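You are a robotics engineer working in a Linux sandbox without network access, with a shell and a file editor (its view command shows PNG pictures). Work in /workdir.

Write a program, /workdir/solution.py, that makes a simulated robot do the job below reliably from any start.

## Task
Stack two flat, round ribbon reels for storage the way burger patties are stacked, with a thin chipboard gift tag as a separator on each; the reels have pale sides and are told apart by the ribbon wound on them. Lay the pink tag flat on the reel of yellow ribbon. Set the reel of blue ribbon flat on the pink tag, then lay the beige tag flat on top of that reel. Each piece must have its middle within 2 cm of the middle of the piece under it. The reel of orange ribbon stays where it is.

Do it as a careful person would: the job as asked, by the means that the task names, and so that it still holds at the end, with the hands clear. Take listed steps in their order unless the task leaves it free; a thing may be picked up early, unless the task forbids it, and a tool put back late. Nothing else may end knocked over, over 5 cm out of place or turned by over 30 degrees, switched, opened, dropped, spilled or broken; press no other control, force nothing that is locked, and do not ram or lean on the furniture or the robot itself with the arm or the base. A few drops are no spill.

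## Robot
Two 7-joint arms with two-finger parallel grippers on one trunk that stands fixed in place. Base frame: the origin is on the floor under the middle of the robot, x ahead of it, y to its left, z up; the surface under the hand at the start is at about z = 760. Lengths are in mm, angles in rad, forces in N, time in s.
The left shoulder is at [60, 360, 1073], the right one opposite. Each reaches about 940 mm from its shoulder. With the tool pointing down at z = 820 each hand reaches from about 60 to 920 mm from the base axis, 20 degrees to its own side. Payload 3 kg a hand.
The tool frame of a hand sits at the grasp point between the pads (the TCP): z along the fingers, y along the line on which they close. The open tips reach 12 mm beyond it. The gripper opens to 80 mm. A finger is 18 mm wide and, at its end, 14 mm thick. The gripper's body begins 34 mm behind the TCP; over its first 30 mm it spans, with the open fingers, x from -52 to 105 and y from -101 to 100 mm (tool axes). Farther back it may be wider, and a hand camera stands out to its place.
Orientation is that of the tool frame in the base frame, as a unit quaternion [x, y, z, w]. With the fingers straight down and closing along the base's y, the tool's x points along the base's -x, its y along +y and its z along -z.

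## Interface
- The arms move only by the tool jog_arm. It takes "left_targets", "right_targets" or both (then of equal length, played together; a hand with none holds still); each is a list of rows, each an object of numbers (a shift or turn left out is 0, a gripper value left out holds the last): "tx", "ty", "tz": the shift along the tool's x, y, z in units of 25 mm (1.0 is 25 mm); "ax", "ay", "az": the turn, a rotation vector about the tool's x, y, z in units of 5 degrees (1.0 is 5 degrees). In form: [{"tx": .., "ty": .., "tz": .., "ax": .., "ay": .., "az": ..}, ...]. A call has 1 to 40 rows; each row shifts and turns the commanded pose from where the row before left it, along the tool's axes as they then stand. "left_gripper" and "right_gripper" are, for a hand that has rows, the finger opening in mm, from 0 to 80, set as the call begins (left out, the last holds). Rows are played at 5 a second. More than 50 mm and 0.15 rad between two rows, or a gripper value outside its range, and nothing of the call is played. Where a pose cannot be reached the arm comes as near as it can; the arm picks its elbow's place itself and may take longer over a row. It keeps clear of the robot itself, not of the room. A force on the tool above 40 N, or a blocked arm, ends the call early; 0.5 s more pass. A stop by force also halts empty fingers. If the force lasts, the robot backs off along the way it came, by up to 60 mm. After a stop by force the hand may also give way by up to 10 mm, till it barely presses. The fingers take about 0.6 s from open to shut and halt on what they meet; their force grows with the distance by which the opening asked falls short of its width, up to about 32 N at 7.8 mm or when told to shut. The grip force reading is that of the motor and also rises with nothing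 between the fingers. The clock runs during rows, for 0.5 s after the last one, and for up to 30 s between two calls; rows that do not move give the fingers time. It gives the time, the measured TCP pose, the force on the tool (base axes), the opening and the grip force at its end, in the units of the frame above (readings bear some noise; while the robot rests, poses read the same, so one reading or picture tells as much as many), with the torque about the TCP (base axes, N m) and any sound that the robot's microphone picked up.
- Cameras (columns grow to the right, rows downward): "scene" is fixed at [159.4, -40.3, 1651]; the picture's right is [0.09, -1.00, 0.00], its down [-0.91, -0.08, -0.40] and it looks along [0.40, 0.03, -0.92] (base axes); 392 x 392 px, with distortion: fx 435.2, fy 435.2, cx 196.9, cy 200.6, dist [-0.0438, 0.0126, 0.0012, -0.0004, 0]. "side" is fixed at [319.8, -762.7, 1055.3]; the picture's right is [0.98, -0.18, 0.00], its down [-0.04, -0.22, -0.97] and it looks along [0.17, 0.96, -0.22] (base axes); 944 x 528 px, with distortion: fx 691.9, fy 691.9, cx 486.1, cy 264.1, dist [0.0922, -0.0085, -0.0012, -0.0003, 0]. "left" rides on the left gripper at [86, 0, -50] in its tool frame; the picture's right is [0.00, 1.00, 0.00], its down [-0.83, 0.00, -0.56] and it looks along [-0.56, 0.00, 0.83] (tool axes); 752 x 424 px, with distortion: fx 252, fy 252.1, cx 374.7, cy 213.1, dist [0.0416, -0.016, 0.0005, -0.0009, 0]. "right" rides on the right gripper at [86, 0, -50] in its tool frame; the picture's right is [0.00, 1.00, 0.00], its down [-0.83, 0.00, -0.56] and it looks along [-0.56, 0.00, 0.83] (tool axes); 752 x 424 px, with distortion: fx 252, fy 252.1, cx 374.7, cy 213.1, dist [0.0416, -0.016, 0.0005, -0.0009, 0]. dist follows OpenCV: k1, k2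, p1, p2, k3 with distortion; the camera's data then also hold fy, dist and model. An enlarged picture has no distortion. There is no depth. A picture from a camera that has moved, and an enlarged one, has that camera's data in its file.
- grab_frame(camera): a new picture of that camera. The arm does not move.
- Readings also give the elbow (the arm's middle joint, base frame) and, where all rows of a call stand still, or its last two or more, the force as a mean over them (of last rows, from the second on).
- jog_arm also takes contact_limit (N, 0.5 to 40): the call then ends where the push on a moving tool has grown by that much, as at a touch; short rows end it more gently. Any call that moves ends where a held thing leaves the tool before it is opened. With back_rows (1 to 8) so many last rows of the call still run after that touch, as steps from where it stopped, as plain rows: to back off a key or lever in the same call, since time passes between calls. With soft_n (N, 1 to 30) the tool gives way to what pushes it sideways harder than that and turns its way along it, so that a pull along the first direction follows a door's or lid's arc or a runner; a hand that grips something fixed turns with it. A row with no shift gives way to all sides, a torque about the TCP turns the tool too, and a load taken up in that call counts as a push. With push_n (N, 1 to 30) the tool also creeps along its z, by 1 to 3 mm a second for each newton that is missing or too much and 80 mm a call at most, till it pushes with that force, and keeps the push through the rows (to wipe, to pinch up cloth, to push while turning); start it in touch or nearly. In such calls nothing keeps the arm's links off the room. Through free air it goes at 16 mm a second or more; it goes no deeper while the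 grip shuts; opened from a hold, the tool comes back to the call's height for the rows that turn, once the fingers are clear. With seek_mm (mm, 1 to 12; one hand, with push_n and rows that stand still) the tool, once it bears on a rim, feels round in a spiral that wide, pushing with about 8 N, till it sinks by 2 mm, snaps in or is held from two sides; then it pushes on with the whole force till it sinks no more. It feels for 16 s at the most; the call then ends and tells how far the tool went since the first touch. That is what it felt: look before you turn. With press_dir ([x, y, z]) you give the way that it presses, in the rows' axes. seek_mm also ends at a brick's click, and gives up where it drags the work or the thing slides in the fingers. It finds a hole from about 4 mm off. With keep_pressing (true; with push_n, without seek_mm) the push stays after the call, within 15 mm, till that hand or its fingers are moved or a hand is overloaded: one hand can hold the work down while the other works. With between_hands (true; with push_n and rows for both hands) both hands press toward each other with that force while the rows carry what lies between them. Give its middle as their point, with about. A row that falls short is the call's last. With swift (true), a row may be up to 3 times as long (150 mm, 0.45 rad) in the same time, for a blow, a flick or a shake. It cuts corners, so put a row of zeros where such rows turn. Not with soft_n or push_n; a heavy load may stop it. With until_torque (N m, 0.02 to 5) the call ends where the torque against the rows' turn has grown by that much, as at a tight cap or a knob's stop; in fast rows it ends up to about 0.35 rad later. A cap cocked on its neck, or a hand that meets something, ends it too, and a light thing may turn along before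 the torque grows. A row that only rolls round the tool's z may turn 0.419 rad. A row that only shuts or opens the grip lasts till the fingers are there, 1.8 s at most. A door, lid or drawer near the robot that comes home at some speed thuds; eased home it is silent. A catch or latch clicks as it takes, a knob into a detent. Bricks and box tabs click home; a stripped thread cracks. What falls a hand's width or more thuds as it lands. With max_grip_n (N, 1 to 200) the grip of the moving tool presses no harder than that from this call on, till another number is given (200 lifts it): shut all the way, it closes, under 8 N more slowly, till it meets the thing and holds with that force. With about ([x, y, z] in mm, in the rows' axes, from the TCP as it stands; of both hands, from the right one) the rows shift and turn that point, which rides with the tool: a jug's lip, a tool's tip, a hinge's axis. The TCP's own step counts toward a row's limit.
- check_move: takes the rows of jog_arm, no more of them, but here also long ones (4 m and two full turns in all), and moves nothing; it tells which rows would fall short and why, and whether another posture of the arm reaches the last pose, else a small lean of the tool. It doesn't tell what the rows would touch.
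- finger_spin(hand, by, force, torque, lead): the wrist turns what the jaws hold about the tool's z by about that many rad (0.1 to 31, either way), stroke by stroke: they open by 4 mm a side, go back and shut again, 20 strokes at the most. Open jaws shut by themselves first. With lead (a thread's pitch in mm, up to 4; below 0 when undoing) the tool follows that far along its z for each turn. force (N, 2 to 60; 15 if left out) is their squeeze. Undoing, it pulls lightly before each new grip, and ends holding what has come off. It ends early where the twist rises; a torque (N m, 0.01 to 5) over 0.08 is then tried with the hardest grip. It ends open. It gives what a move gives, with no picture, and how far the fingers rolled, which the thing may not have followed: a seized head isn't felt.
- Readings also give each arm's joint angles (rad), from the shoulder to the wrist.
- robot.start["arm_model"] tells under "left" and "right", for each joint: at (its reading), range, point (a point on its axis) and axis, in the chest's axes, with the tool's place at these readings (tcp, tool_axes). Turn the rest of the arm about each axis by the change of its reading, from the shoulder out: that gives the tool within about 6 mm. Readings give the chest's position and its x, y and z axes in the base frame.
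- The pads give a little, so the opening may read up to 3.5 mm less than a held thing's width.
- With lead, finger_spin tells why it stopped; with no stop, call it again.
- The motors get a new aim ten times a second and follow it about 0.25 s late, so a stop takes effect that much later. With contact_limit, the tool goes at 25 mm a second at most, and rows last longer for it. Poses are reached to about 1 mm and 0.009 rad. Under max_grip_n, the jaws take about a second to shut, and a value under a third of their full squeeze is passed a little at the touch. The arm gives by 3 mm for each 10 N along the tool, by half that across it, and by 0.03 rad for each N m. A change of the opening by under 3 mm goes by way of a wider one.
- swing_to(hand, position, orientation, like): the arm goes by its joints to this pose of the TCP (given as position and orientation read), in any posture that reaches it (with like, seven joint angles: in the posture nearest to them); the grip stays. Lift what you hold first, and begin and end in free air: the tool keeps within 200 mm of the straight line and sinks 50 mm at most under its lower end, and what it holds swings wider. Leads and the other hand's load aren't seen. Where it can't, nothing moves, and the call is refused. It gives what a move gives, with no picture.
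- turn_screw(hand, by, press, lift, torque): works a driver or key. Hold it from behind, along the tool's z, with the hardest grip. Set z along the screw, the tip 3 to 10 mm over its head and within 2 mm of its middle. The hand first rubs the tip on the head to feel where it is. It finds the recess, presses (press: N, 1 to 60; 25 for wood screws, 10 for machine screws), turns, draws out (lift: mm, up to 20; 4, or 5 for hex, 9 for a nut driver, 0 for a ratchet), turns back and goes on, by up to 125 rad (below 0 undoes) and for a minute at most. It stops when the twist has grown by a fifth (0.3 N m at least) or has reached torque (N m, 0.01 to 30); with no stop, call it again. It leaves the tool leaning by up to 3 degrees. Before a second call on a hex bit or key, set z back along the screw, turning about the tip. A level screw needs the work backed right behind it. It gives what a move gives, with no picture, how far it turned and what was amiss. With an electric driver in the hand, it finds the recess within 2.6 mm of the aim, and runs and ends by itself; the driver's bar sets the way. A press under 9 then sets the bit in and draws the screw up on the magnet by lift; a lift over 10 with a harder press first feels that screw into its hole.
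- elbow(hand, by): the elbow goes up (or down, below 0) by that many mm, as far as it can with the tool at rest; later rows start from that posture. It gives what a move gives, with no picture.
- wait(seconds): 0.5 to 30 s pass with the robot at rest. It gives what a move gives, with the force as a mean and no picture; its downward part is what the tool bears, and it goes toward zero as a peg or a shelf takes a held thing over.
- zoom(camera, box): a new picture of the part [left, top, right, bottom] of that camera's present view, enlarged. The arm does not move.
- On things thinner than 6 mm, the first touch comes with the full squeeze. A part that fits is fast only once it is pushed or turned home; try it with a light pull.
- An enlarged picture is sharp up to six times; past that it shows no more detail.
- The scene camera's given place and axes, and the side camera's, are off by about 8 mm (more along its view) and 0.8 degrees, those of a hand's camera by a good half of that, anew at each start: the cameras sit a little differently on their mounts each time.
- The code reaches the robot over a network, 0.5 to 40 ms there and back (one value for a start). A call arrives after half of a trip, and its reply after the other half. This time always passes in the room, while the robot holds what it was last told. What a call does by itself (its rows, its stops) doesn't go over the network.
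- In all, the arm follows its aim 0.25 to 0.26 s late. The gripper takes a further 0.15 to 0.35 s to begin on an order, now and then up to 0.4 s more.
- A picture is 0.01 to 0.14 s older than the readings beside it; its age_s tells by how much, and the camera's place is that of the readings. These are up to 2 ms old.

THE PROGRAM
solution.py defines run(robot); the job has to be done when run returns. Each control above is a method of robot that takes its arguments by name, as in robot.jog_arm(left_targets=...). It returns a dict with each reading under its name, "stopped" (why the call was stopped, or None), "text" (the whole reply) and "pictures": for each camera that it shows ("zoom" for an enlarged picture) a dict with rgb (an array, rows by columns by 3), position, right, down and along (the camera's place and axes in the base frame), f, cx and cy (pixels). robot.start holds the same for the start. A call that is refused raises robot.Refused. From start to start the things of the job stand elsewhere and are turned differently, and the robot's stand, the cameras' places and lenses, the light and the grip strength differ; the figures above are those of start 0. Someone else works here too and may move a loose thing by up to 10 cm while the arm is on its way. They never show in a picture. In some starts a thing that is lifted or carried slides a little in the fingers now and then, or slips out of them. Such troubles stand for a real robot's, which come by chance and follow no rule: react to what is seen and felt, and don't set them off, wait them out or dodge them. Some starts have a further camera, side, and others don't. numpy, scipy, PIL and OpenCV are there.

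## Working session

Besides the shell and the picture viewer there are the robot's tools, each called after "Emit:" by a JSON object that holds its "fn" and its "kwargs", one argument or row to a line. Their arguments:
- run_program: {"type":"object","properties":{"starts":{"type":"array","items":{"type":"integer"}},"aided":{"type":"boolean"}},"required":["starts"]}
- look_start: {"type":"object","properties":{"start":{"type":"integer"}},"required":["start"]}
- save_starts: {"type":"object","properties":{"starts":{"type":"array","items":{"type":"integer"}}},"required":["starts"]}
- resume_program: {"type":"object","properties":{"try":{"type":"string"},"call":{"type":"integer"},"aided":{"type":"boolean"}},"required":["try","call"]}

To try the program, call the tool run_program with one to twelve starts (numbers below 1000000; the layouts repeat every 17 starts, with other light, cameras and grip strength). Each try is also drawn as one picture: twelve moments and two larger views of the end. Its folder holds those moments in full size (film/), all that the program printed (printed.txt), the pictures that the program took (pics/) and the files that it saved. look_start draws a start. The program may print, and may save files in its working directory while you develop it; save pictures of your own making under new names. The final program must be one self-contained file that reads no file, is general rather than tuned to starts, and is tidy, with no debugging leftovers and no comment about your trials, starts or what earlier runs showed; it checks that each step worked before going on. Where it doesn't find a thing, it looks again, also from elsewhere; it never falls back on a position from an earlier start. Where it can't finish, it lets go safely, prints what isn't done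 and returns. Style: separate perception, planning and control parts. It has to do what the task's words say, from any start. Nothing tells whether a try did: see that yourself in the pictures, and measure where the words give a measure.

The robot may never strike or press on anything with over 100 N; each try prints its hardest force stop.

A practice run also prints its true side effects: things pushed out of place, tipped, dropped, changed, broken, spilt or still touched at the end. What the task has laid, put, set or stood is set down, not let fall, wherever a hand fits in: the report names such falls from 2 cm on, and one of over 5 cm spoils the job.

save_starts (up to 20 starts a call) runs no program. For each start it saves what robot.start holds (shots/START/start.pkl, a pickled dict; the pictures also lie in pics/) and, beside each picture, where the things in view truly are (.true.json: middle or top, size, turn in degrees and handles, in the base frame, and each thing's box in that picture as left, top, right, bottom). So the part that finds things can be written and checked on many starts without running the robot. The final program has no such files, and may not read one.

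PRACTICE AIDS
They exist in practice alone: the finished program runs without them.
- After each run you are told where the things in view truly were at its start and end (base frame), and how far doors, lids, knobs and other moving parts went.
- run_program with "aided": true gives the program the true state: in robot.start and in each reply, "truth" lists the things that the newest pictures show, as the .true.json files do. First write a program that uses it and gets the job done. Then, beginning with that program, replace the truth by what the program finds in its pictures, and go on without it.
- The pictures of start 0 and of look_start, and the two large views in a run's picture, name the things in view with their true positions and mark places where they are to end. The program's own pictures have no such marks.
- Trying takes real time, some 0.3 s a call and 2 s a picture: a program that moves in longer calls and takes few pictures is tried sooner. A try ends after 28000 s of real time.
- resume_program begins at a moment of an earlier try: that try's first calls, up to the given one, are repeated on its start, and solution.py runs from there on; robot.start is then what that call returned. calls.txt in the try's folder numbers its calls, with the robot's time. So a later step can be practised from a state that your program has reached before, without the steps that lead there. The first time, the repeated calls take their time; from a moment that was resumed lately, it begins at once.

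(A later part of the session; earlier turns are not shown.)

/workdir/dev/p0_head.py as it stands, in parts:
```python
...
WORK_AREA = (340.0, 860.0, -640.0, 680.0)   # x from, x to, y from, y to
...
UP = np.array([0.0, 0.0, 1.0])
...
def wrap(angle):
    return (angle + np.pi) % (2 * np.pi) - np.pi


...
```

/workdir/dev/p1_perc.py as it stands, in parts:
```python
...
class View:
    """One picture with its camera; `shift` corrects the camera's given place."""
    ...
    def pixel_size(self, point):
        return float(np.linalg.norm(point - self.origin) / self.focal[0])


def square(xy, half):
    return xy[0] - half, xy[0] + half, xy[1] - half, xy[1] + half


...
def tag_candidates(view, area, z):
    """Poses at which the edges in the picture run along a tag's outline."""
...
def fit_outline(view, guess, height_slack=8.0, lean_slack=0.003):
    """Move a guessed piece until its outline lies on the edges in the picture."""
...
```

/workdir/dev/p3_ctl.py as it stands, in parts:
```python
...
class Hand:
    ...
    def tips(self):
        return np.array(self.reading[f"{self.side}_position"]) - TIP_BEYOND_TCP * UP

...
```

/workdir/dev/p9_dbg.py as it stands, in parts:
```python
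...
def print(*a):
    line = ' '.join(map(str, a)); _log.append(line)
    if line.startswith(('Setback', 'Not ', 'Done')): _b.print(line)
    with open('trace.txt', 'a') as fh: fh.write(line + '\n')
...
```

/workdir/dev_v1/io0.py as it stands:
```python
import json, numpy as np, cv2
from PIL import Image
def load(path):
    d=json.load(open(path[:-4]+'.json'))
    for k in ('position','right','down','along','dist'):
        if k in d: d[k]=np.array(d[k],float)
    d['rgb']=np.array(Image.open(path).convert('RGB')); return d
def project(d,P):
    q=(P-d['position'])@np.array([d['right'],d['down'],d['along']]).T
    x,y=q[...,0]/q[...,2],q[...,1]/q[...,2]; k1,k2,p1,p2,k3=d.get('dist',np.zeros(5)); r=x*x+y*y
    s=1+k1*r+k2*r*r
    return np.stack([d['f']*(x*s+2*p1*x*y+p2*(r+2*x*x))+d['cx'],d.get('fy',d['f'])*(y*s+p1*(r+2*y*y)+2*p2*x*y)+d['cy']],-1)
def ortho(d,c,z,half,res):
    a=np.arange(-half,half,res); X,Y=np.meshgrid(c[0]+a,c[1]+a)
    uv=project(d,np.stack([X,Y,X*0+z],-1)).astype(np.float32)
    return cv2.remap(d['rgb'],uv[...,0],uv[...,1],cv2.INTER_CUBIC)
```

Emit:
{"fn": "run_program", "kwargs": {
  "starts": [3,14],
  "aided": true
}}

```text
start 3: the program ran to its end; ended at 3215 s after 701 calls; force stops 1, the hardest at 40 N; side effects: none; picture: runs/008_start3/film.png
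truly, at the start (base frame, mm): chipboard gift tag middle [510.0, 203.0, 761.0], turned -90.0 degrees; ribbon reel middle [632.0, 19.0, 769.0], turned -23.0 degrees; ribbon reel middle [647.0, -128.0, 769.0], turned -154.0 degrees; chipboard gift tag middle [538.0, 346.0, 761.0], turned -90.0 degrees; ribbon reel middle [665.0, -320.0, 769.0], turned -90.0 degrees; brush cap middle [800.0, -307.0, 768.0], turned 10.0 degrees; water brush middle [862.0, -78.0, 769.0], turned -89.0 degrees; scrap paper middle [941.0, -242.0, 763.0]; mixing saucer middle [825.0, -440.0, 768.0], turned -90.0 degrees; birthday card middle [1000.0, -65.0, 763.0]; craft mat middle [988.0, -13.0, 761.0], turned -90.0 degrees
truly, at the end (base frame, mm): chipboard gift tag middle [619.0, 21.0, 780.0], turned -172.0 degrees; ribbon reel middle [619.0, 20.0, 769.0], turned 0.0 degrees; ribbon reel middle [616.0, 26.0, 791.0], turned 132.0 degrees; chipboard gift tag middle [584.0, 33.0, 803.0], turned 176.0 degrees; ribbon reel middle [665.0, -320.0, 769.0], turned -90.0 degrees; sponge middle [810.0, -570.0, 776.0]
truly, parts that move: heat tool switch slides from 0 (shut) to 12 (open) mm: 0 at the start, 0 to 0 on the way, 0 at the end
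Setback FORCED pink (-46, 0)
Setback: the pink tag slipped out of the fingers.
Setback: the pink tag was leaning and has been pushed aside.
Setback: the pink tag was leaning and has been pushed aside.
Setback FORCED pink (0, 43)
Setback: the pink tag slipped out of the fingers.
Setback: the pink tag was leaning and has been pushed aside.
Setback FORCED pink (24, 5)
Setback: the pink tag slipped out of the fingers.
Setback FORCED blue (30, 30)
Setback: the blue reel slipped out of the fingers.
Setback: the blue reel was leaning and has been pushed aside.
Setback: the pink tag was leaning and has been pushed aside.
Setback: the blue reel was leaning and has been pushed aside.
Setback FORCED blue (-20, 12)
Setback: the blue reel slipped out of the fingers.
Setback FORCED beige (10, -44)
Setback: the beige tag slipped out of the fingers.
Setback: the beige tag was leaning and has been pushed aside.
Setback: the beige tag was leaning and has been pushed aside.
Setback: the beige tag is not where it was last seen.
Setback: the beige tag was leaning and has been pushed aside.
Setback: the beige tag was leaning and has been pushed aside.
Setback: the beige tag was leaning and has been pushed aside.
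Setback: the beige tag was leaning and has been pushed aside.
Setback: the beige tag is not where it was last seen.
Setback: the beige tag is not where it was last seen.
Setback: the beige tag was leaning and has been pushed aside.
Setback FORCED beige (44, 10)
Setback: the beige tag slipped out of the fingers.
Setback: the beige tag was leaning and has been pushed aside.
Setback: the beige tag was leaning and has been pushed aside.
Setback FORCED beige (-31, 3)
Setback: the beige tag slipped out of the fingers.
Not done: the pink tag is not seen lying centred on the yellow reel.
Not done: the blue reel is not seen lying centred on the pink tag.
Not done: the beige tag is not seen lying centred on the blue reel.

start 14: the program ran to its end; ended at 1209 s after 175 calls; force stops 0; side effects: gift tag on the floor; gift tag was dropped, not set down; picture: runs/008_start14/film.png
truly, at the start (base frame, mm): chipboard gift tag middle [575.0, 133.0, 761.0], turned -90.0 degrees; ribbon reel middle [465.0, -156.0, 769.0], turned -162.0 degrees; ribbon reel middle [491.0, -271.0, 769.0], turned 87.0 degrees; chipboard gift tag middle [548.0, 439.0, 761.0], turned -90.0 degrees; ribbon reel middle [615.0, -370.0, 769.0], turned -90.0 degrees; pencil tin lid middle [825.0, 415.0, 763.0], turned -86.0 degrees; brush cap middle [750.0, -357.0, 768.0], turned 10.0 degrees; lemon pencil middle [838.0, 164.0, 769.0], turned -119.0 degrees; yellow pencil middle [845.0, 159.0, 769.0], turned -119.0 degrees; water brush middle [812.0, -128.0, 769.0], turned -89.0 degrees; orange pencil middle [852.0, 155.0, 769.0], turned -119.0 degrees; scarlet pencil middle [859.0, 151.0, 769.0], turned -119.0 degrees; cherry pencil middle [867.0, 147.0, 769.0], turned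 -119.0 degrees; magenta pencil middle [874.0, 143.0, 769.0], turned -119.0 degrees
truly, at the end (base frame, mm): chipboard gift tag middle [270.0, -62.0, 1.0], turned 119.0 degrees; ribbon reel middle [465.0, -156.0, 769.0], turned -162.0 degrees; ribbon reel middle [491.0, -271.0, 769.0], turned 87.0 degrees; chipboard gift tag middle [548.0, 439.0, 761.0], turned -90.0 degrees; ribbon reel middle [615.0, -370.0, 769.0], turned -90.0 degrees; sponge middle [760.0, -620.0, 776.0]; mixing saucer middle [775.0, -490.0, 768.0], turned -90.0 degrees; brush cap middle [750.0, -357.0, 768.0], turned 10.0 degrees
Setback FORCED pink (-46, 0)
Setback: the pink tag slipped out of the fingers.
Not found: the pink tag.
Not found: the pink tag.
Not found: the pink tag.
Not found: the pink tag.
Not done: the pink tag is not seen lying centred on the yellow reel.
Not done: the blue reel is not seen lying centred on the pink tag.
Not done: the beige tag is not seen lying centred on the blue reel.
```

```bash
cd /workdir; sed -n 24,62p runs/008_start14/trace.txt | cut -c1-190; echo; sed -n 24,140p runs/008_start3/trace.txt | cut -c1-190
```

```text
      t51.0 l n5 [638.9 202.2 786.6] y-93 w55.3 f12.9   TRUE [(639, 201, 787, -93, 0)]
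      t55.1 l n18 [529.2 -86.3 784.9] y-14 w55.3 f12.5   TRUE [(530, -86, 786, -14, 0), (615, -370, 769, -90, 0)]
   held {<pink [529.  -85.3 787.6] y346 t0.2 q0.97>,<beige [ 464.9 -142.9  791. ] y98 t4.3 q0.78>}
   target 760.0 {<yellow [ 464.8 -155.6  780.5] y0 t0.2 q0.91>}
      t59.1 l n7 [ 420.2 -145.4  785.6] y-14 w55.3 f11.8   TRUE [(421, -146, 786, -14, 0)]
Setback FORCED pink (-46, 0)
      t60.2 l n1 [ 420.2 -145.4  785.6] y-14 w66.3 f0.0 m  TRUE [(285, -55, 39, 143, 101)]
      t61.3 l n3 [ 420.2 -145.4  785.6] y-14 w66.3 f0.1   TRUE [(270, -62, 1, 119, 180)]
Setback: the pink tag slipped out of the fingers.
      t62.5 l n3 [ 420.8 -145.5  835.1] y-14 w66.3 f0.1   
      t66.2 l n16 [467.1 249.  991.4] y0 w79.8 f0.0   
      t69.1 r n11 [ 470.8 -249.1  989.6] y0 w80.2 f0.1   
>> look_closer (pink)
      t101.5 r n11 [ 429.1 -539.9  990.7] y-0 w80.2 f0.1   
      t106.4 l n22 [ 422.4 -145.5  834.6] y-99 w65.9 f0.1   
   leaning None
      t131.9 l n24 [ 420.4 -146.3  834.2] y15 w65.9 f0.1   
   leaning None
      t159.9 l n48 [ 420.8 -145.5  835.2] y-214 w65.9 f0.0   
   leaning None
      t191.8 l n45 [601.7 118.9 928.7] y-0 w80.1 f0.0   
      t195.9 l n17 [428.5 539.7 989.9] y0 w80.1 f0.1   
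      t199.8 r n17 [ 600.3 -120.6  930.2] y0 w80.2 f0.1   
      t231.2 r n11 [ 600.  -400.2  929.8] y-0 w80.2 f0.0   
      t233.7 l n9 [599.8 399.  930.5] y-0 w80.1 f0.1   
      t262.3 r n9 [ 429.9 -538.8  990.2] y0 w80.2 f0.0   
      t265.4 l n13 [439.4  89.9 929.8] y-0 w80.1 f0.1   
      t269.5 l n17 [429.1 540.7 990.8] y-0 w80.1 f0.0   
      t273.4 r n17 [440.2 -91.  930.1] y0 w80.2 f0.1   
      t302.1 r n12 [ 440.1 -400.4  928.8] y0 w80.2 f0.0   
      t304.1 l n7 [441.3 400.6 929.2] y0 w80.1 f0.1   
      t332.7 r n19 [ 580.1 -250.1  991.1] y86 w80.2 f0.1   
      t337.2 l n19 [579.3 250.5 990.6] y-86 w80.1 f0.1   
Not found: the pink tag.
   survey () -> False
      {<yellow [ 463.1 -156.8  779.9] y-0 t0.0 q1.00>,<blue [ 489.5 -271.8  780.2] y0 t0.0 q1.00>,<orange [ 612.3 -370.3  783. ] y-0 t0.1 q1.00>,<pink [ 420.2 -145.4  772.2] y267 t0.4 q1.00>
      t364.3 r n19 [ 469.6 -249.   989.1] y0 w80.2 f0.0   
      t368.8 l n19 [470.3 249.2 990.9] y0 w80.1 f0.1   
>> look_closer (pink)

   still_there True <pink [603.9 180.  761.9] y263 t0.8 q1.00>
      t50.9 l n19 [603.1 180.2 760. ] y-97 w66.1 f0.1 c touch 
      t52.6 l n1 [603.1 180.2 760. ] y-97 w55.0 f14.2 m  TRUE [(603, 180, 761, -97, 0)]
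      t53.4 l n1 [603.1 180.2 760. ] y-97 w55.0 f15.0   
      t55.0 l n5 [603.3 180.  787.2] y-97 w55.0 f14.6   TRUE [(603, 180, 788, -97, 0)]
      t59.5 l n20 [590.9 106.6 787. ] y-187 w55.0 f14.3   TRUE [(591, 107, 788, 173, 0)]
   held {<pink [592.3 105.5 789.2] y173 t0.4 q0.91>}
   target 760.0 {<yellow [632.   17.7 779.1] y0 t0.1 q0.88>}
      t63.7 l n7 [676.2  12.7 786.2] y-187 w55.0 f14.3   TRUE [(676, 13, 787, 173, 0)]
Setback FORCED pink (-46, 0)
      t65.2 l n1 [676.1  12.9 786.3] y-187 w66.0 f0.0 m  TRUE [(677, 13, 777, 171, 20)]
      t66.3 l n3 [676.1  12.9 786.3] y-187 w66.0 f0.0   
Setback: the pink tag slipped out of the fingers.
      t67.4 l n3 [676.6  12.7 835.3] y-187 w66.0 f0.0   
      t75.8 l n39 [469.4 249.1 991.4] y-0 w80.0 f0.1   TRUE [(665, -320, 769, -90, 0)]
      t78.7 r n11 [ 470.4 -250.5  989.6] y0 w79.9 f0.1   
>> look_closer (pink)
      t110.3 r n11 [ 429.7 -540.1  990.5] y-0 w79.9 f0.0   
      t114.1 l n16 [677.2  14.6 834.6] y-74 w66.2 f0.0   
   leaning <pink [678.8  13.6 779.3] y171 t21.0 q1.00>
   inspect (left,pink,-1.30) -> <pink [678.8  13.6 779.3] y171 t21.0 q1.00>
>> push_flat (left,<pink [678.8  13.6 779.3] y171 t21.0 q1.00>)
      t125.4 l n23 [689.8 -65.6 834.6] y-182 w0.0 f30.9   TRUE [(665, -320, 769, -90, 0)]
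      t133.9 l n40 [690.1 -65.9 759.9] y-182 w0.0 f30.3 c touch 
      t134.6 l n1 [690.2 -65.7 761. ] y-182 w0.0 f30.0   
      t140.2 l n25 [694.6  54.4 760.7] y-182 w0.0 f29.7 c  TRUE [(632, 19, 769, -22, 0), (667, 90, 772, -149, 14)]
      t142.3 l n8 [694.2  46.1 830.6] y-182 w0.0 f30.5   
Setback: the pink tag was leaning and has been pushed aside.
      t143.4 l n3 [694.2  46.2 835.2] y-182 w0.0 f30.2   
      t151.6 l n38 [470.9 250.3 991.5] y0 w80.1 f0.1   TRUE [(665, -320, 769, -90, 0)]
      t154.5 r n11 [ 469.7 -249.5  989.1] y0 w79.9 f0.2   
   survey () -> True
      {<yellow [627.6  17.8 779.5] y-0 t0.1 q1.00>,<orange [ 661.7 -318.3  779.7] y0 t0.1 q0.94>,<blue [ 644.  -128.   778.6] y-0 t0.1 q1.00>,<pink [678.9  99.  767. ] y202 t0.0 q0.69>,<beig
>> carry_onto (left,pink,yellow)
      t167.0 r n11 [ 430.6 -539.9  990.4] y-0 w79.9 f0.1   
      t174.1 l n33 [679.1  98.6 828.7] y-158 w66.2 f0.1   
      t178.7 l n3 [663.2  85.8 834.4] y-158 w66.2 f0.1   
   inspect (left,pink,-2.76) -> <pink [668.3  88.6 772.9] y211 t14.0 q0.97>
>> push_flat (left,<pink [668.3  88.6 772.9] y211 t14.0 q0.97>)
      t182.8 l n9 [739.7  55.1 834.6] y-120 w0.0 f30.2   
      t191.3 l n40 [738.9  54.6 759.9] y-120 w0.0 f30.6 c touch 
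      t192.0 l n1 [739.   54.5 760.7] y-120 w0.0 f30.0   
      t196.2 l n25 [669.6  94.5 761.9] y-120 w0.0 f30.6 c touch TRUE [(636, 108, 761, -142, 0)]
      t198.4 l n8 [676.5  90.9 831.2] y-120 w0.0 f30.3   TRUE [(638, 107, 761, -142, 0)]
Setback: the pink tag was leaning and has been pushed aside.
      t199.5 l n3 [676.6  89.7 835.2] y-120 w0.0 f30.8   
      t205.2 l n26 [470.6 250.5 989.5] y-0 w79.7 f0.1   TRUE [(665, -320, 769, -90, 0)]
      t208.2 r n11 [ 470.5 -249.7  989.6] y0 w79.9 f0.0   
   survey () -> True
      {<yellow [629.5  19.4 782.3] y-0 t0.1 q1.00>,<orange [ 662.2 -318.6  779.5] y-0 t0.1 q0.91>,<blue [ 644.2 -128.   778.6] y0 t0.1 q1.00>,<pink [640.7 104.  759.7] y218 t0.1 q1.00>,<beig
>> carry_onto (left,pink,yellow)
      t221.8 r n11 [ 430.1 -540.7  989.8] y0 w79.9 f0.0   
      t228.3 l n30 [640.6 104.4 822.5] y-142 w65.8 f0.1   
   inspect (left,pink,-2.48) -> <pink [639.3 106.6 762.1] y217 t0.7 q1.00>
      t231.3 l n3 [640.2 106.4 785.9] y-143 w65.8 f0.0   
   still_there True <pink [639.3 106.  761.8] y217 t0.6 q1.00>
      t235.1 l n18 [639.9 106.9 759.7] y-143 w65.8 f0.1 c touch 
      t236.6 l n1 [639.9 107.  759.7] y-143 w55.0 f14.5 m  TRUE [(639, 106, 761, -143, 0)]
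      t237.4 l n1 [639.9 107.  759.7] y-143 w55.0 f14.8   
      t239.0 l n5 [639.8 106.8 787.4] y-143 w55.0 f14.0   TRUE [(639, 106, 788, -143, 0)]
      t242.6 l n14 [618.4 115.3 787.6] y-203 w55.0 f14.5   TRUE [(617, 116, 789, 157, 0)]
   held {<pink [617.8 114.2 789.7] y157 t0.7 q0.97>}
   target 760.0 {<yellow [631.   17.9 779. ] y-0 t0.1 q0.84>}
   target 782.2 {}
      t247.5 l n7 [614.7 -21.  787.5] y-203 w55.0 f14.8   TRUE [(614, -21, 788, 157, 0), (665, -320, 769, -90, 0)]
Setback FORCED pink (0, 43)
      t248.6 l n1 [614.7 -20.9 787.6] y-203 w66.3 f0.1 m  TRUE [(612, -25, 774, 159, 30)]
      t249.7 l n3 [614.7 -20.9 787.6] y-203 w66.3 f0.0   
Setback: the pink tag slipped out of the fingers.
      t250.9 l n3 [615.1 -20.5 835.3] y-203 w66.3 f0.0   
      t260.3 l n42 [470.5 250.5 989.5] y0 w80.3 f0.1   
      t263.2 r n11 [ 469.4 -249.4  990.2] y0 w79.9 f0.1   
>> look_closer (pink)
      t292.3 r n11 [ 430.2 -540.6  989.3] y0 w79.9 f0.1   
      t296.4 l n18 [613.8 -21.4 833.2] y-79 w65.9 f0.0   
   leaning None
   leaning None
      t332.0 l n25 [614.  -21.  834.2] y35 w65.9 f0.0   
   leaning <pink [612.1 -24.6 775.1] y159 t29.5 q1.00>
   inspect (left,pink,0.61) -> <pink [612.1 -24.6 775.1] y159 t29.5 q1.00>
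>> push_flat (left,<pink [612.1 -24.6 775.1] y159 t29.5 q1.00>)
      t343.5 l n31 [678.4 -69.6 834. ] y-110 w0.0 f30.3   
      t351.9 l n40 [678.7 -69.7 759.6] y-110 w0.0 f30.3 c touch 
      t352.6 l n1 [679.  -69.6 760.8] y-110 w0.0 f30.1   
      t358.1 l n25 [566.5 -28.2 762.1] y-110 w0.0 f30.3 c  TRUE [(535, 13, 761, 134, 0), (632, 19, 769, -23, 0)]
      t360.3 l n8 [573.7 -31.  831.1] y-110 w0.0 f30.1   TRUE [(537, 12, 761, 134, 0)]
Setback: the pink tag was leaning and has been pushed aside.
      t361.4 l n3 [574.1 -30.8 834.6] y-110 w0.0 f30.3   
      t366.7 l n24 [469.  249.6 990.1] y0 w80.2 f0.1   
      t369.6 r n11 [ 470.1 -249.2  990.4] y0 w79.9 f0.0   
   survey () -> True
      {<yellow [628.4  18.8 779. ] y-0 t0.1 q1.00>,<orange [ 661.6 -317.9  780.4] y-0 t0.1 q0.94>,<blue [ 644.1 -127.7  778.9] y-0 t0.1 q1.00>,<pink [537.    9.7 762.2] y134 t0.0 q1.00>,<bei
>> carry_onto (left,pink,yellow)
      t379.9 r n11 [ 430.  -540.2  989.7] y0 w79.9 f0.1   
      t382.6 l n11 [535.4   9.1 823.2] y-46 w66.0 f0.0   
   inspect (left,pink,-0.80) -> <pink [538.9  12.3 761.9] y134 t0.5 q1.00>
      t385.2 l n3 [539.3  12.9 786.9] y-46 w66.0 f0.1   
   still_there True <pink [539.   12.6 761.9] y134 t0.5 q1.00>
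      t389.0 l n19 [540.1  13.  759.8] y-46 w66.0 f0.1 c stopped in row 16 (left hand): the force on the tool passed its limit at 40 N (the readings are from after the stop); the commanded p
      t390.5 l n1 [540.1  13.  759.9] y-46 w55.0 f13.8 m  TRUE [(539, 14, 761, 134, 0)]
      t391.2 l n1 [540.1  13.  759.9] y-46 w55.0 f14.0   
      t392.9 l n5 [539.8  12.9 787.4] y-46 w55.0 f14.7   TRUE [(539, 14, 788, 134, 0)]
      t396.6 l n16 [531.7  12.7 786.9] y-116 w55.0 f14.7   TRUE [(532, 14, 788, 64, 0)]
   held {<pink [534.9  13.  788.8] y63 t0.7 q0.97>}
   target 760.0 {<yellow [634.2  16.5 779.1] y0 t0.1 q0.88>}
      t399.7 l n6 [624.4  -7.5 786.8] y-116 w55.0 f14.3   TRUE [(625, -7, 788, 64, 0)]
Setback FORCED pink (24, 5)
      t400.9 l n1 [624.4  -7.5 786.9] y-116 w66.2 f0.2 m  TRUE [(625, -6, 781, 64, 0)]
      t402.0 l n3 [624.4  -7.5 786.9] y-116 w66.2 f0.0   
Setback: the pink tag slipped out of the fingers.
      t403.1 l n3 [624.6  -8.4 834.6] y-116 w66.2 f0.1   
      t408.7 l n25 [470.4 250.2 990.9] y-0 w79.9 f0.1   
      t411.6 r n11 [ 470.4 -249.4  989.3] y0 w79.9 f0.0   
>> look_closer (pink)
      t437.8 r n11 [ 429.4 -540.5  990. ] y0 w79.9 f0.1   
      t441.7 l n17 [617.4   2.  851.2] y-77 w66.1 f0.0   
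   inspect (left,pink,-1.36) -> <pink [626.8  -6.8 781.7] y63 t0.7 q0.99>
```

```bash
cd /workdir; grep -vE "^      t[0-9.]+ [lr] n[0-9]+ \[[^]]*\] y-?[0-9]+ w[0-9.]+ f[0-9.]+ +(TRUE \[\(665, -320, 769, -90, 0\)\])?$" runs/008_start3/trace.txt | grep -v "^      {<" | awk '/FORCED blue \(30/{f=1} f' | cut -c1-170 | head -150
```

```text
Setback FORCED blue (30, 30)
      t512.0 r n1 [667.4  42.5 803.9] y-12 w80.0 f0.1 m  TRUE [(673, 44, 788, 162, 33)]
Setback: the blue reel slipped out of the fingers.
>> look_closer (pink)
   leaning None
   leaning None
   inspect (left,pink,-1.33) -> <pink [634.2  19.  780.3] y73 t2.1 q0.77>
   layers (<yellow [634.2  20.  780. ] y0 t0.0 q0.92>)
>> look_closer (blue)
   leaning <blue [680.1  45.4 795.8] y0 t33.7 q0.88>
   inspect (left,blue,-1.27) -> <blue [680.1  45.4 795.8] y0 t33.7 q0.88>
>> push_flat (left,<blue [680.1  45.4 795.8] y0 t33.7 q0.88>)
      t586.2 l n49 [729.7 -16.1 759.7] y-151 w0.0 f29.3 c touch 
      t592.2 l n24 [671.6  89.7 760.4] y-151 w0.0 f29.7 c  TRUE [(616, 22, 781, 112, 0), (624, 22, 769, -10, 0), (629, 71, 788, -143, 34)]
      t594.4 l n8 [674.5  81.8 830.8] y-151 w0.0 f29.3   TRUE [(629, 71, 788, -144, 34), (615, 22, 781, 112, 0)]
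Setback: the blue reel was leaning and has been pushed aside.
>> look_closer (pink)
   leaning <pink [612.9  26.7 778.6] y117 t13.6 q0.66>
   leaning None
   inspect (left,pink,-1.34) -> <pink [612.9  26.7 778.6] y117 t13.6 q0.66>
>> push_flat (left,<pink [612.9  26.7 778.6] y117 t13.6 q0.66>)
      t685.5 l n46 [595.  114.  759.8] y-17 w0.1 f30.1 c touch TRUE [(631, 71, 787, -141, 33)]
      t691.5 l n24 [558.9  -0.7 761.2] y-17 w0.1 f30.0 c  TRUE [(631, 71, 787, -138, 32), (619, 21, 781, 117, 0), (665, -320, 769, -90, 0)]
Setback: the pink tag was leaning and has been pushed aside.
>> look_closer (yellow)
   leaning None
   leaning None
   leaning None
>> look_closer (pink)
   inspect (right,pink,1.37) -> <pink [619.5  20.8 783.7] y117 t1.4 q0.83>
   layers (<yellow [624.5  22.8 780. ] y0 t0.0 q0.80>)
>> look_closer (blue)
   leaning <blue [634.9  75.  794.9] y0 t32.9 q0.94>
   inspect (left,blue,-1.17) -> <blue [634.9  75.  794.9] y0 t32.9 q0.94>
>> push_flat (left,<blue [634.9  75.  794.9] y0 t32.9 q0.94>)
      t859.5 l n44 [714.2  72.5 759.8] y-101 w0.0 f30.1 c touch 
      t865.8 l n25 [596.4  96.  761.2] y-101 w0.0 f30.2 c  TRUE [(619, 20, 769, 0, 0), (599, 27, 781, 168, 0), (544, 86, 769, -118, 0)]
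Setback: the blue reel was leaning and has been pushed aside.
>> look_closer (pink)
   inspect (left,pink,-1.34) -> <pink [601.3  28.  782.6] y167 t1.2 q0.99>
   layers (<yellow [620.3  21.  780. ] y0 t0.0 q0.79>)
   survey () -> True
>> carry_onto (left,pink,yellow)
   inspect (left,pink,-0.23) -> <pink [600.5  28.  781.9] y168 t0.1 q1.00>
   still_there True <pink [600.6  28.4 782. ] y168 t0.1 q1.00>
      t915.6 l n13 [601.   28.4 781.4] y-12 w65.6 f0.1 c  
      t916.3 l n1 [601.   28.5 780.4] y-12 w65.6 f0.0 c  
      t917.8 l n1 [601.1  28.3 780.6] y-12 w55.0 f13.9 m  TRUE [(600, 29, 781, 168, 1)]
      t919.8 l n3 [601.2  27.7 787.8] y-12 w55.0 f14.6   TRUE [(600, 28, 788, 168, 1)]
      t921.5 l n6 [656.6 110.5 786.8] y8 w55.0 f14.9   TRUE [(655, 110, 788, -172, 1)]
   held {<pink [656.  111.8 789. ] y187 t1.2 q0.97>}
   target 760.0 {<yellow [619.4  22.4 781.2] y0 t0.2 q0.84>}
   target 782.2 {}
>> set_down (left,[620.   21.1],780.00,0.60)
      t925.1 l n6 [619.3  21.3 787.5] y8 w55.0 f14.8   TRUE [(618, 21, 788, -172, 1), (665, -320, 769, -90, 0)]
      t926.9 l n7 [619.9  21.5 780.2] y8 w55.0 f15.1 c touch TRUE [(619, 21, 781, -172, 1)]
      t927.6 l n1 [619.8  21.3 781.4] y8 w55.0 f14.7   TRUE [(618, 21, 782, -172, 1)]
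      t928.7 l n1 [619.8  21.3 781.3] y8 w66.4 f0.1 m  TRUE [(618, 21, 781, -172, 0)]
>> check_layer (left,pink)
   inspect (left,pink,0.13) -> <pink [619.2  22.5 782.1] y187 t1.0 q1.00>
   layers (<yellow [620.2  20.5 780. ] y0 t0.0 q0.94>)
>> carry_onto (left,blue,pink)
   inspect (left,blue,-0.53) -> <blue [545.9  86.5 779. ] y0 t1.4 q1.00>
   inspect (left,blue,-1.63) -> <blue [545.7  85.8 779.4] y0 t0.4 q0.92>
   inspect (left,blue,-2.73) -> <blue [544.9  85.9 778.8] y0 t1.0 q0.87>
   calibrate (left,<blue [545.9  86.5 779. ] y0 t1.4 q1.00>) -> None
     camera_error [-0.8  1.8  2.7]
   inspect (left,blue,-0.53) -> <blue [545.3  86.5 780.1] y-0 t1.3 q0.95>
   still_there True <blue [546.   86.6 780.2] y-0 t1.3 q0.84>
      t958.1 l n11 [545.1  86.7 763.5] y-31 w80.2 f0.1 c  
      t959.4 l n1 [545.   86.8 763.5] y-30 w75.5 f19.1 m  TRUE [(545, 87, 770, -118, 0)]
      t962.2 l n7 [545.2  86.5 804. ] y-30 w75.5 f19.1   TRUE [(545, 87, 810, -118, 1)]
      t968.3 l n28 [545.4  85.1 803.4] y-160 w75.5 f18.7   TRUE [(546, 85, 810, 112, 1)]
   held {<blue [547.   84.6 820.9] y-0 t0.3 q0.83>}
   target 780.0 {<pink [619.   19.6 781.8] y187 t0.1 q0.84>}
   target 760.0 {}
   target 802.2 {}
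      t974.1 l n7 [640.4  15.2 803.6] y-161 w75.5 f18.9   TRUE [(640, 15, 810, 112, 1)]
Setback FORCED blue (-20, 12)
      t975.2 l n1 [640.4  15.3 803.7] y-161 w79.9 f0.1 m  TRUE [(641, 15, 792, 112, 0)]
Setback: the blue reel slipped out of the fingers.
>> look_closer (blue)
   inspect (left,blue,-1.32) -> <blue [641.8  15.3 802.2] y0 t0.5 q0.91>
   layers (<pink [619.8  22.3 782.2] y185 t0.0 q0.95>,<yellow [619.8  20.3 780. ] y0 t0.0 q0.90>)
   survey () -> True
>> carry_onto (left,blue,pink)
   inspect (left,blue,-0.54) -> <blue [641.6  15.8 801.9] y-0 t0.7 q0.92>
   still_there True <blue [642.3  16.1 802.6] y-0 t0.6 q0.85>
      t1033.1 l n12 [642.1  16.  785.1] y-31 w79.9 f0.1 c  
      t1034.5 l n1 [642.1  16.  785.1] y-31 w75.0 f18.5 m  TRUE [(641, 17, 791, 112, 0), (619, 21, 780, -172, 0)]
      t1036.6 l n4 [641.7  15.8 803.7] y-31 w75.0 f17.9   TRUE [(619, 21, 781, -172, 0), (641, 17, 810, 112, 0)]
      t1037.9 l n4 [633.6 -72.3 803.2] y-21 w75.0 f18.5   TRUE [(633, -72, 810, 122, 0)]
   held {<blue [633.9 -70.7 820.6] y-0 t0.8 q0.87>}
   target 780.0 {<pink [620.1  22.5 782.1] y187 t0.1 q0.73>}
   target 760.0 {}
   target 802.2 {}
>> set_down (left,[619.8  20.8],782.20,2.90)
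      t1043.4 l n6 [619.9  20.3 803.6] y-21 w75.0 f17.9   TRUE [(619, 21, 810, 122, 0)]
      t1046.3 l n13 [620.6  20.5 785.2] y-21 w75.0 f17.7 c touch TRUE [(619, 21, 791, 122, 0), (619, 21, 780, -172, 0)]
      t1047.4 l n1 [620.6  20.5 785.2] y-21 w80.0 f0.0 m  TRUE [(619, 21, 781, -172, 0), (619, 21, 792, 122, 0)]
>> check_layer (left,blue)
   inspect (left,blue,-0.36) -> <blue [620.6  21.1 801.7] y0 t0.6 q0.88>
   layers (<pink [619.6  22.1 782.2] y185 t0.0 q0.91>,<yellow [619.6  20.1 780. ] y0 t0.0 q0.80>)
>> carry_onto (left,beige,blue)
   inspect (left,beige,-1.57) -> <beige [539.6 346.2 762.8] y270 t0.7 q1.00>
   still_there True <beige [539.9 346.2 762.9] y270 t0.7 q1.00>
      t1063.7 l n18 [539.1 345.9 760. ] y-90 w66.0 f0.1 c touch 
      t1065.2 l n1 [539.2 346.9 760. ] y-90 w55.3 f15.0 m  TRUE [(539, 346, 761, -90, 0)]
      t1068.1 l n8 [539.  346.5 808.4] y-90 w55.3 f14.7   TRUE [(539, 345, 809, -90, 0)]
      t1072.6 l n20 [573.2 105.1 808.9] y-180 w55.3 f14.0   TRUE [(572, 105, 810, -180, 0)]
   held {<beige [574.  104.3 812. ] y180 t0.8 q0.83>}
   target 782.2 {<blue [620.1  19.7 802.1] y-0 t0.1 q0.78>}
   target 760.0 {}
      t1076.1 l n4 [608.3  63.9 809.5] y-180 w55.3 f14.4   TRUE [(607, 64, 810, -180, 0)]
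Setback FORCED beige (10, -44)
      t1077.2 l n1 [608.3  64.  809.4] y-180 w66.2 f0.2 m  TRUE [(611, 70, 783, -170, 54)]
Setback: the beige tag slipped out of the fingers.
>> look_closer (beige)
   leaning <beige [ 629.8 -260.5  819. ] y90 t40.5 q0.64>
   inspect (right,beige,0.87) -> <beige [ 629.8 -260.5  819. ] y90 t40.5 q0.64>
>> push_flat (right,<beige [ 629.8 -260.5  819. ] y90 t40.5 q0.64>)
      t1148.7 r n55 [ 694.9 -218.7  760. ] y-61 w0.0 f27.2 c touch 
      t1154.7 r n24 [ 589.9 -275.6  761.4] y-61 w0.0 f27.4 c  
Setback: the beige tag was leaning and has been pushed aside.
>> look_closer (beige)
   leaning <beige [ 626.8 -258.8  811.9] y87 t52.3 q0.67>
   inspect (right,beige,0.87) -> <beige [ 626.8 -258.8  811.9] y87 t52.3 q0.67>
>> push_flat (right,<beige [ 626.8 -258.8  811.9] y87 t52.3 q0.67>)
      t1226.3 r n58 [ 691.5 -213.3  759.9] y-59 w0.0 f30.2 c touch 
      t1232.6 r n25 [ 588.2 -275.5  760.7] y-59 w0.0 f30.2 c  
Setback: the beige tag was leaning and has been pushed aside.
>> look_closer (beige)
   leaning None
   leaning None
   leaning None
>> look_closer (blue)
   inspect (left,blue,-1.33) -> <blue [620.6  21.2 802.1] y-0 t1.0 q0.81>
   layers (<pink [618.6   6.2 782.2] y140 t0.0 q0.62>)
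   layers (<pink [618.6   6.2 782.2] y140 t0.0 q0.65>)
   layers (<pink [619.6  21.2 782.2] y185 t0.0 q0.91>,<yellow [619.6  20.2 780. ] y0 t0.0 q0.75>)
   survey () -> True
>> carry_onto (right,beige,blue)
   leaning None
Setback: the beige tag is not where it was last seen.
>> look_closer (blue)
   inspect (left,blue,-1.33) -> <blue [620.9  20.8 802.2] y0 t1.0 q0.88>
   layers ()
   layers (<pink [618.9   5.8 782.2] y140 t0.0 q0.61>)
   layers (<pink [618.9  22.8 782.2] y190 t0.0 q0.90>,<yellow [619.9  19.8 780. ] y0 t0.0 q0.80>)
>> look_closer (beige)
```

```bash
cd /workdir; grep -vE "^      t[0-9.]+ [lr] n[0-9]+ \[[^]]*\] y-?[0-9]+ w[0-9.]+ f[0-9.]+ +(TRUE \[\(665, -320, 769, -90, 0\)\])?$" runs/008_start3/trace.txt | awk '/FORCED beige \(10/{f=1} f' | grep -v "layers\|look_closer (blue\|inspect (left,blue\|survey ()\|c touch $" | sed -E 's/^      \{.*(<beige[^>]*>).*/  SURVEY \1/' | cut -c1-150 | sed -n 14,130p
```

```text
      t1232.6 r n25 [ 588.2 -275.5  760.7] y-59 w0.0 f30.2 c  
Setback: the beige tag was leaning and has been pushed aside.
>> look_closer (beige)
   leaning None
   leaning None
   leaning None
  SURVEY <beige [ 638.  -310.6  804.4] y171 t0.1 q0.73>
>> carry_onto (right,beige,blue)
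   leaning None
Setback: the beige tag is not where it was last seen.
>> look_closer (beige)
   leaning <beige [ 652.6 -329.4  805.3] y186 t33.3 q0.65>
   inspect (right,beige,0.87) -> <beige [ 652.6 -329.4  805.3] y186 t33.3 q0.65>
>> push_flat (right,<beige [ 652.6 -329.4  805.3] y186 t33.3 q0.65>)
      t1450.0 r n24 [ 654.9 -396.4  761.4] y52 w0.1 f30.6 c  
Setback: the beige tag was leaning and has been pushed aside.
>> look_closer (beige)
   leaning <beige [ 661.4 -342.8  812.2] y239 t41.5 q0.68>
   inspect (right,beige,0.69) -> <beige [ 661.4 -342.8  812.2] y239 t41.5 q0.68>
>> push_flat (right,<beige [ 661.4 -342.8  812.2] y239 t41.5 q0.68>)
      t1529.4 r n24 [ 619.4 -382.6  761.5] y90 w0.0 f27.8 c  
Setback: the beige tag was leaning and has been pushed aside.
>> look_closer (beige)
   leaning None
   leaning None
   leaning <beige [ 662.6 -394.4  797.2] y268 t11.9 q0.63>
   leaning None
  SURVEY <beige [ 662.6 -394.4  797.2] y268 t11.9 q0.63>
>> carry_onto (right,beige,blue)
   leaning <beige [ 661.5 -341.6  816.1] y276 t30.4 q0.72>
   inspect (right,beige,1.53) -> <beige [ 661.5 -341.6  816.1] y276 t30.4 q0.72>
>> push_flat (right,<beige [ 661.5 -341.6  816.1] y276 t30.4 q0.72>)
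      t1700.4 r n24 [ 617.1 -380.3  761.4] y87 w0.0 f26.8 c  
Setback: the beige tag was leaning and has been pushed aside.
>> look_closer (beige)
   leaning None
   leaning <beige [ 677.2 -367.   780.9] y104 t31.0 q0.67>
   inspect (right,beige,2.75) -> <beige [ 677.2 -367.   780.9] y104 t31.0 q0.67>
>> push_flat (right,<beige [ 677.2 -367.   780.9] y104 t31.0 q0.67>)
      t1821.6 r n24 [ 721.  -368.5  760.1] y107 w0.0 f29.7 c  
Setback: the beige tag was leaning and has been pushed aside.
>> look_closer (beige)
   leaning None
   leaning None
   leaning None
   leaning None
  SURVEY <beige [ 673.9 -318.3  783.5] y12 t1.1 q0.63>
>> carry_onto (right,beige,blue)
   leaning None
Setback: the beige tag is not where it was last seen.
>> look_closer (beige)
   leaning None
   leaning None
   leaning None
>> look_closer (pink)
   leaning None
   leaning None
   leaning None
   leaning None
   leaning None
   leaning None
  SURVEY <beige [ 667.7 -317.5  770.3] y207 t0.1 q0.64>
>> carry_onto (right,beige,blue)
   leaning None
Setback: the beige tag is not where it was last seen.
>> look_closer (beige)
   leaning None
   leaning None
   leaning None
>> look_closer (pink)
   leaning None
   leaning None
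   leaning None
   leaning None
   leaning None
   leaning None
  SURVEY <beige [611.2 105.5 812.1] y193 t0.1 q0.64>
>> carry_onto (left,beige,blue)
   leaning <beige [609.7  70.8 787.5] y189 t54.0 q0.95>
   inspect (left,beige,0.22) -> <beige [609.7  70.8 787.5] y189 t54.0 q0.95>
>> push_flat (left,<beige [609.7  70.8 787.5] y189 t54.0 q0.95>)
      t2792.6 l n24 [647.4  94.4 760.4] y-77 w0.0 f30.1 c  TRUE [(620, 21, 792, 122, 0), (703, 107, 761, -167, 0)]
      t2794.7 l n8 [640.  94. 831.] y-77 w0.0 f30.2   TRUE [(704, 107, 761, -167, 0)]
Setback: the beige tag was leaning and has been pushed aside.
  SURVEY <beige [708.1 102.2 758.5] y193 t0.0 q0.91>
>> carry_onto (left,beige,blue)
   inspect (left,beige,0.23) -> <beige [704.3 107.1 762.5] y192 t0.8 q1.00>
   still_there True <beige [704.6 107.4 763.1] y192 t0.8 q1.00>
      t2851.3 l n1 [705.3 107.9 759.8] y13 w55.3 f14.2 m  TRUE [(704, 108, 761, -167, 0)]
      t2854.3 l n8 [705.  108.1 808.7] y13 w55.3 f14.4   TRUE [(704, 108, 809, -167, 0)]
      t2856.0 l n6 [678.4  97.9 809.2] y-7 w55.3 f14.2   TRUE [(677, 98, 810, 173, 0)]
   held {<beige [677.7  99.2 812.1] y173 t0.5 q0.76>}
   target 782.2 {<blue [619.9  22.2 803.9] y0 t0.2 q0.77>}
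   target 760.0 {}
      t2859.7 l n5 [665.2  24.9 809.2] y-7 w55.3 f14.4   TRUE [(664, 25, 810, 172, 1)]
Setback FORCED beige (44, 10)
      t2860.8 l n1 [665.3  25.2 809.1] y-7 w66.4 f0.1 m  TRUE [(678, 24, 787, -177, 36)]
Setback: the beige tag slipped out of the fingers.
>> look_closer (beige)
   leaning <beige [ 655.6 -330.1  807.4] y188 t20.7 q0.62>
   inspect (right,beige,0.87) -> <beige [ 655.6 -330.1  807.4] y188 t20.7 q0.62>
>> push_flat (right,<beige [ 655.6 -330.1  807.4] y188 t20.7 q0.62>)
      t2930.4 r n25 [ 660.8 -396.   761.2] y55 w0.3 f31.0 c  
Setback: the beige tag was leaning and has been pushed aside.
>> look_closer (beige)
   leaning None
   leaning None
   leaning None
  SURVEY <beige [720.1  70.  756.7] y179 t0.1 q0.62>
>> carry_onto (left,beige,blue)
   leaning <beige [677.9  26.  790.5] y182 t36.6 q0.92>
   inspect (left,beige,-0.01) -> <beige [677.9  26.  790.5] y182 t36.6 q0.92>
>> push_flat (left,<beige [677.9  26.  790.5] y182 t36.6 q0.92>)
      t3094.9 l n25 [682.3  67.3 761.1] y-175 w0.2 f30.0 c  TRUE [(616, 26, 792, 132, 0), (686, 110, 761, 176, 0)]
Setback: the beige tag was leaning and has been pushed aside.
  SURVEY <beige [690.8 105.3 757.7] y176 t0.0 q0.99>
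>> carry_onto (left,beige,blue)
```

```bash
cd /workdir; nproc; ls runs/*/pics/*_[lr]*.png | wc -l; cat > dev/t5.py <<'E'
import sys,json,glob,time,re,pickle; sys.path.insert(0,'dev')
from io0 import load
from multiprocessing import Pool
exec(open('dev/p0_head.py').read()+open('dev/p1_perc.py').read()+open('dev/p2_plan.py').read())
cv2.setNumThreads(1)
def info(d):
    L=open((glob.glob(d+'/trace.txt')+[d+'/printed.txt'])[0]).read()
    err={'left':np.zeros(3),'right':np.zeros(3)}
    for m in re.finditer(r'calibrate \((\w+),.*\n\s+camera_error \[(.*)\]',L): err[m[1]]=np.array(m[2].split(),float)
    tr=np.array(sorted({eval(x) for x in re.findall(r'\(\d+, -?\d+, \d+, -?\d+, \d+\)',L)}),float)
    return err,tr
def view_of(f,err):
    pic=load(f); side='left' if 'left' in f else 'right'
    A=np.array([pic['right'],pic['down'],pic['along']]); C=np.array([[0,1,0],[-.83,0,-.56],[-.56,0,.83]]); R=A.T@C
    return View(pic,R@err[side]), pic['position']-R@[86,0,-50]-12*UP
def work(a):
    f,err,tr=a; v,tips=view_of(f,err); out=[]
    area=WORK_AREA if tips[2]>900 else square(tips[:2],170)
    for z in (762.2,782.2,804.4):
        for g in tag_candidates(v,area,z):
            p=fit_outline(v,g,lean_slack=0.003 if tips[2]>900 else 0.05)
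            if p and p.quality>0.55:
                px=v.pixel_size(p.top)
                ok=(np.linalg.norm(tr[:,:2]-p.xy,axis=1)<6+7*px)&(abs(tr[:,2]-p.top[2])<8+7*px)&(abs(wrap(np.radians(tr[:,3])-p.yaw))<0.2)
                out.append((f,err,p.__dict__,bool(ok.any()),tips))
    return out
if __name__=='__main__':
    jobs=[]
    for d in sys.argv[1:]:
        err,tr=info(d); fs=sorted(glob.glob(d+'/pics/*_[lr]*.png'))[2:]
        if len(fs)>70: fs=fs[:15]+fs[15::max(1,len(fs)//55)]
        jobs+=[(f,err,tr) for f in fs]
    print(len(jobs))
    with Pool() as P: res=sum(P.map(work,jobs,4),[])
    pickle.dump(res,open('dev/tagset.pkl','wb')); print(len(res),sum(r[3] for r in res))
E
time OMP_NUM_THREADS=1 timeout 560 python3 dev/t5.py runs/007_* runs/006_start{2,4,14} runs/005_start1 runs/008_start3
```

```text
2
958
325
real	9m20.020s
user	0m0.973s
sys	0m0.199s
```

```bash
cd /workdir; cat > dev/prof.py <<'E'
import sys,cProfile,pstats; sys.path.insert(0,'dev')
import t5
from t5 import *
err,tr=info('runs/007_start3')
for f in ('runs/007_start3/pics/002_left.png','runs/007_start3/pics/018_left.png'):
    pr=cProfile.Profile(); pr.enable(); work((f,err,tr)); pr.disable()
    pstats.Stats(pr).sort_stats('cumtime').print_stats(12)
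E
ls runs/007_start3/pics | head -14; OMP_NUM_THREADS=1 timeout 200 python3 dev/prof.py 2>&1 | grep -v "^$" | cut -c1-150 | head -50
```

```text
000_left.json
000_left.png
000_right.json
000_right.png
000_scene.json
000_scene.png
000_side.json
000_side.png
002_right.json
002_right.png
004_left.json
004_left.png
008_left.json
008_left.png
Traceback (most recent call last):
  File "/workdir/dev/prof.py", line 6, in <module>
    pr=cProfile.Profile(); pr.enable(); work((f,err,tr)); pr.disable()
                                        ~~~~^^^^^^^^^^^^
  File "/workdir/dev/t5.py", line 17, in work
    f,err,tr=a; v,tips=view_of(f,err); out=[]
                       ~~~~~~~^^^^^^^
  File "/workdir/dev/t5.py", line 13, in view_of
    pic=load(f); side='left' if 'left' in f else 'right'
  File "/workdir/dev/io0.py", line 4, in load
    d=json.load(open(path[:-4]+'.json'))
                ~~~~^^^^^^^^^^^^^^^^^^^
FileNotFoundError: [Errno 2] No such file or directory: 'runs/007_start3/pics/002_left.json'
```

```bash
cd /workdir; time OMP_NUM_THREADS=1 python3 dev/t5.py runs/007_* runs/006_start{2,4,14} runs/005_start1 runs/008_start3
```

```text
325
Still running in the background as job /tmp/bash_jobs.1000/2c4640a95602 (pid 2546).
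```

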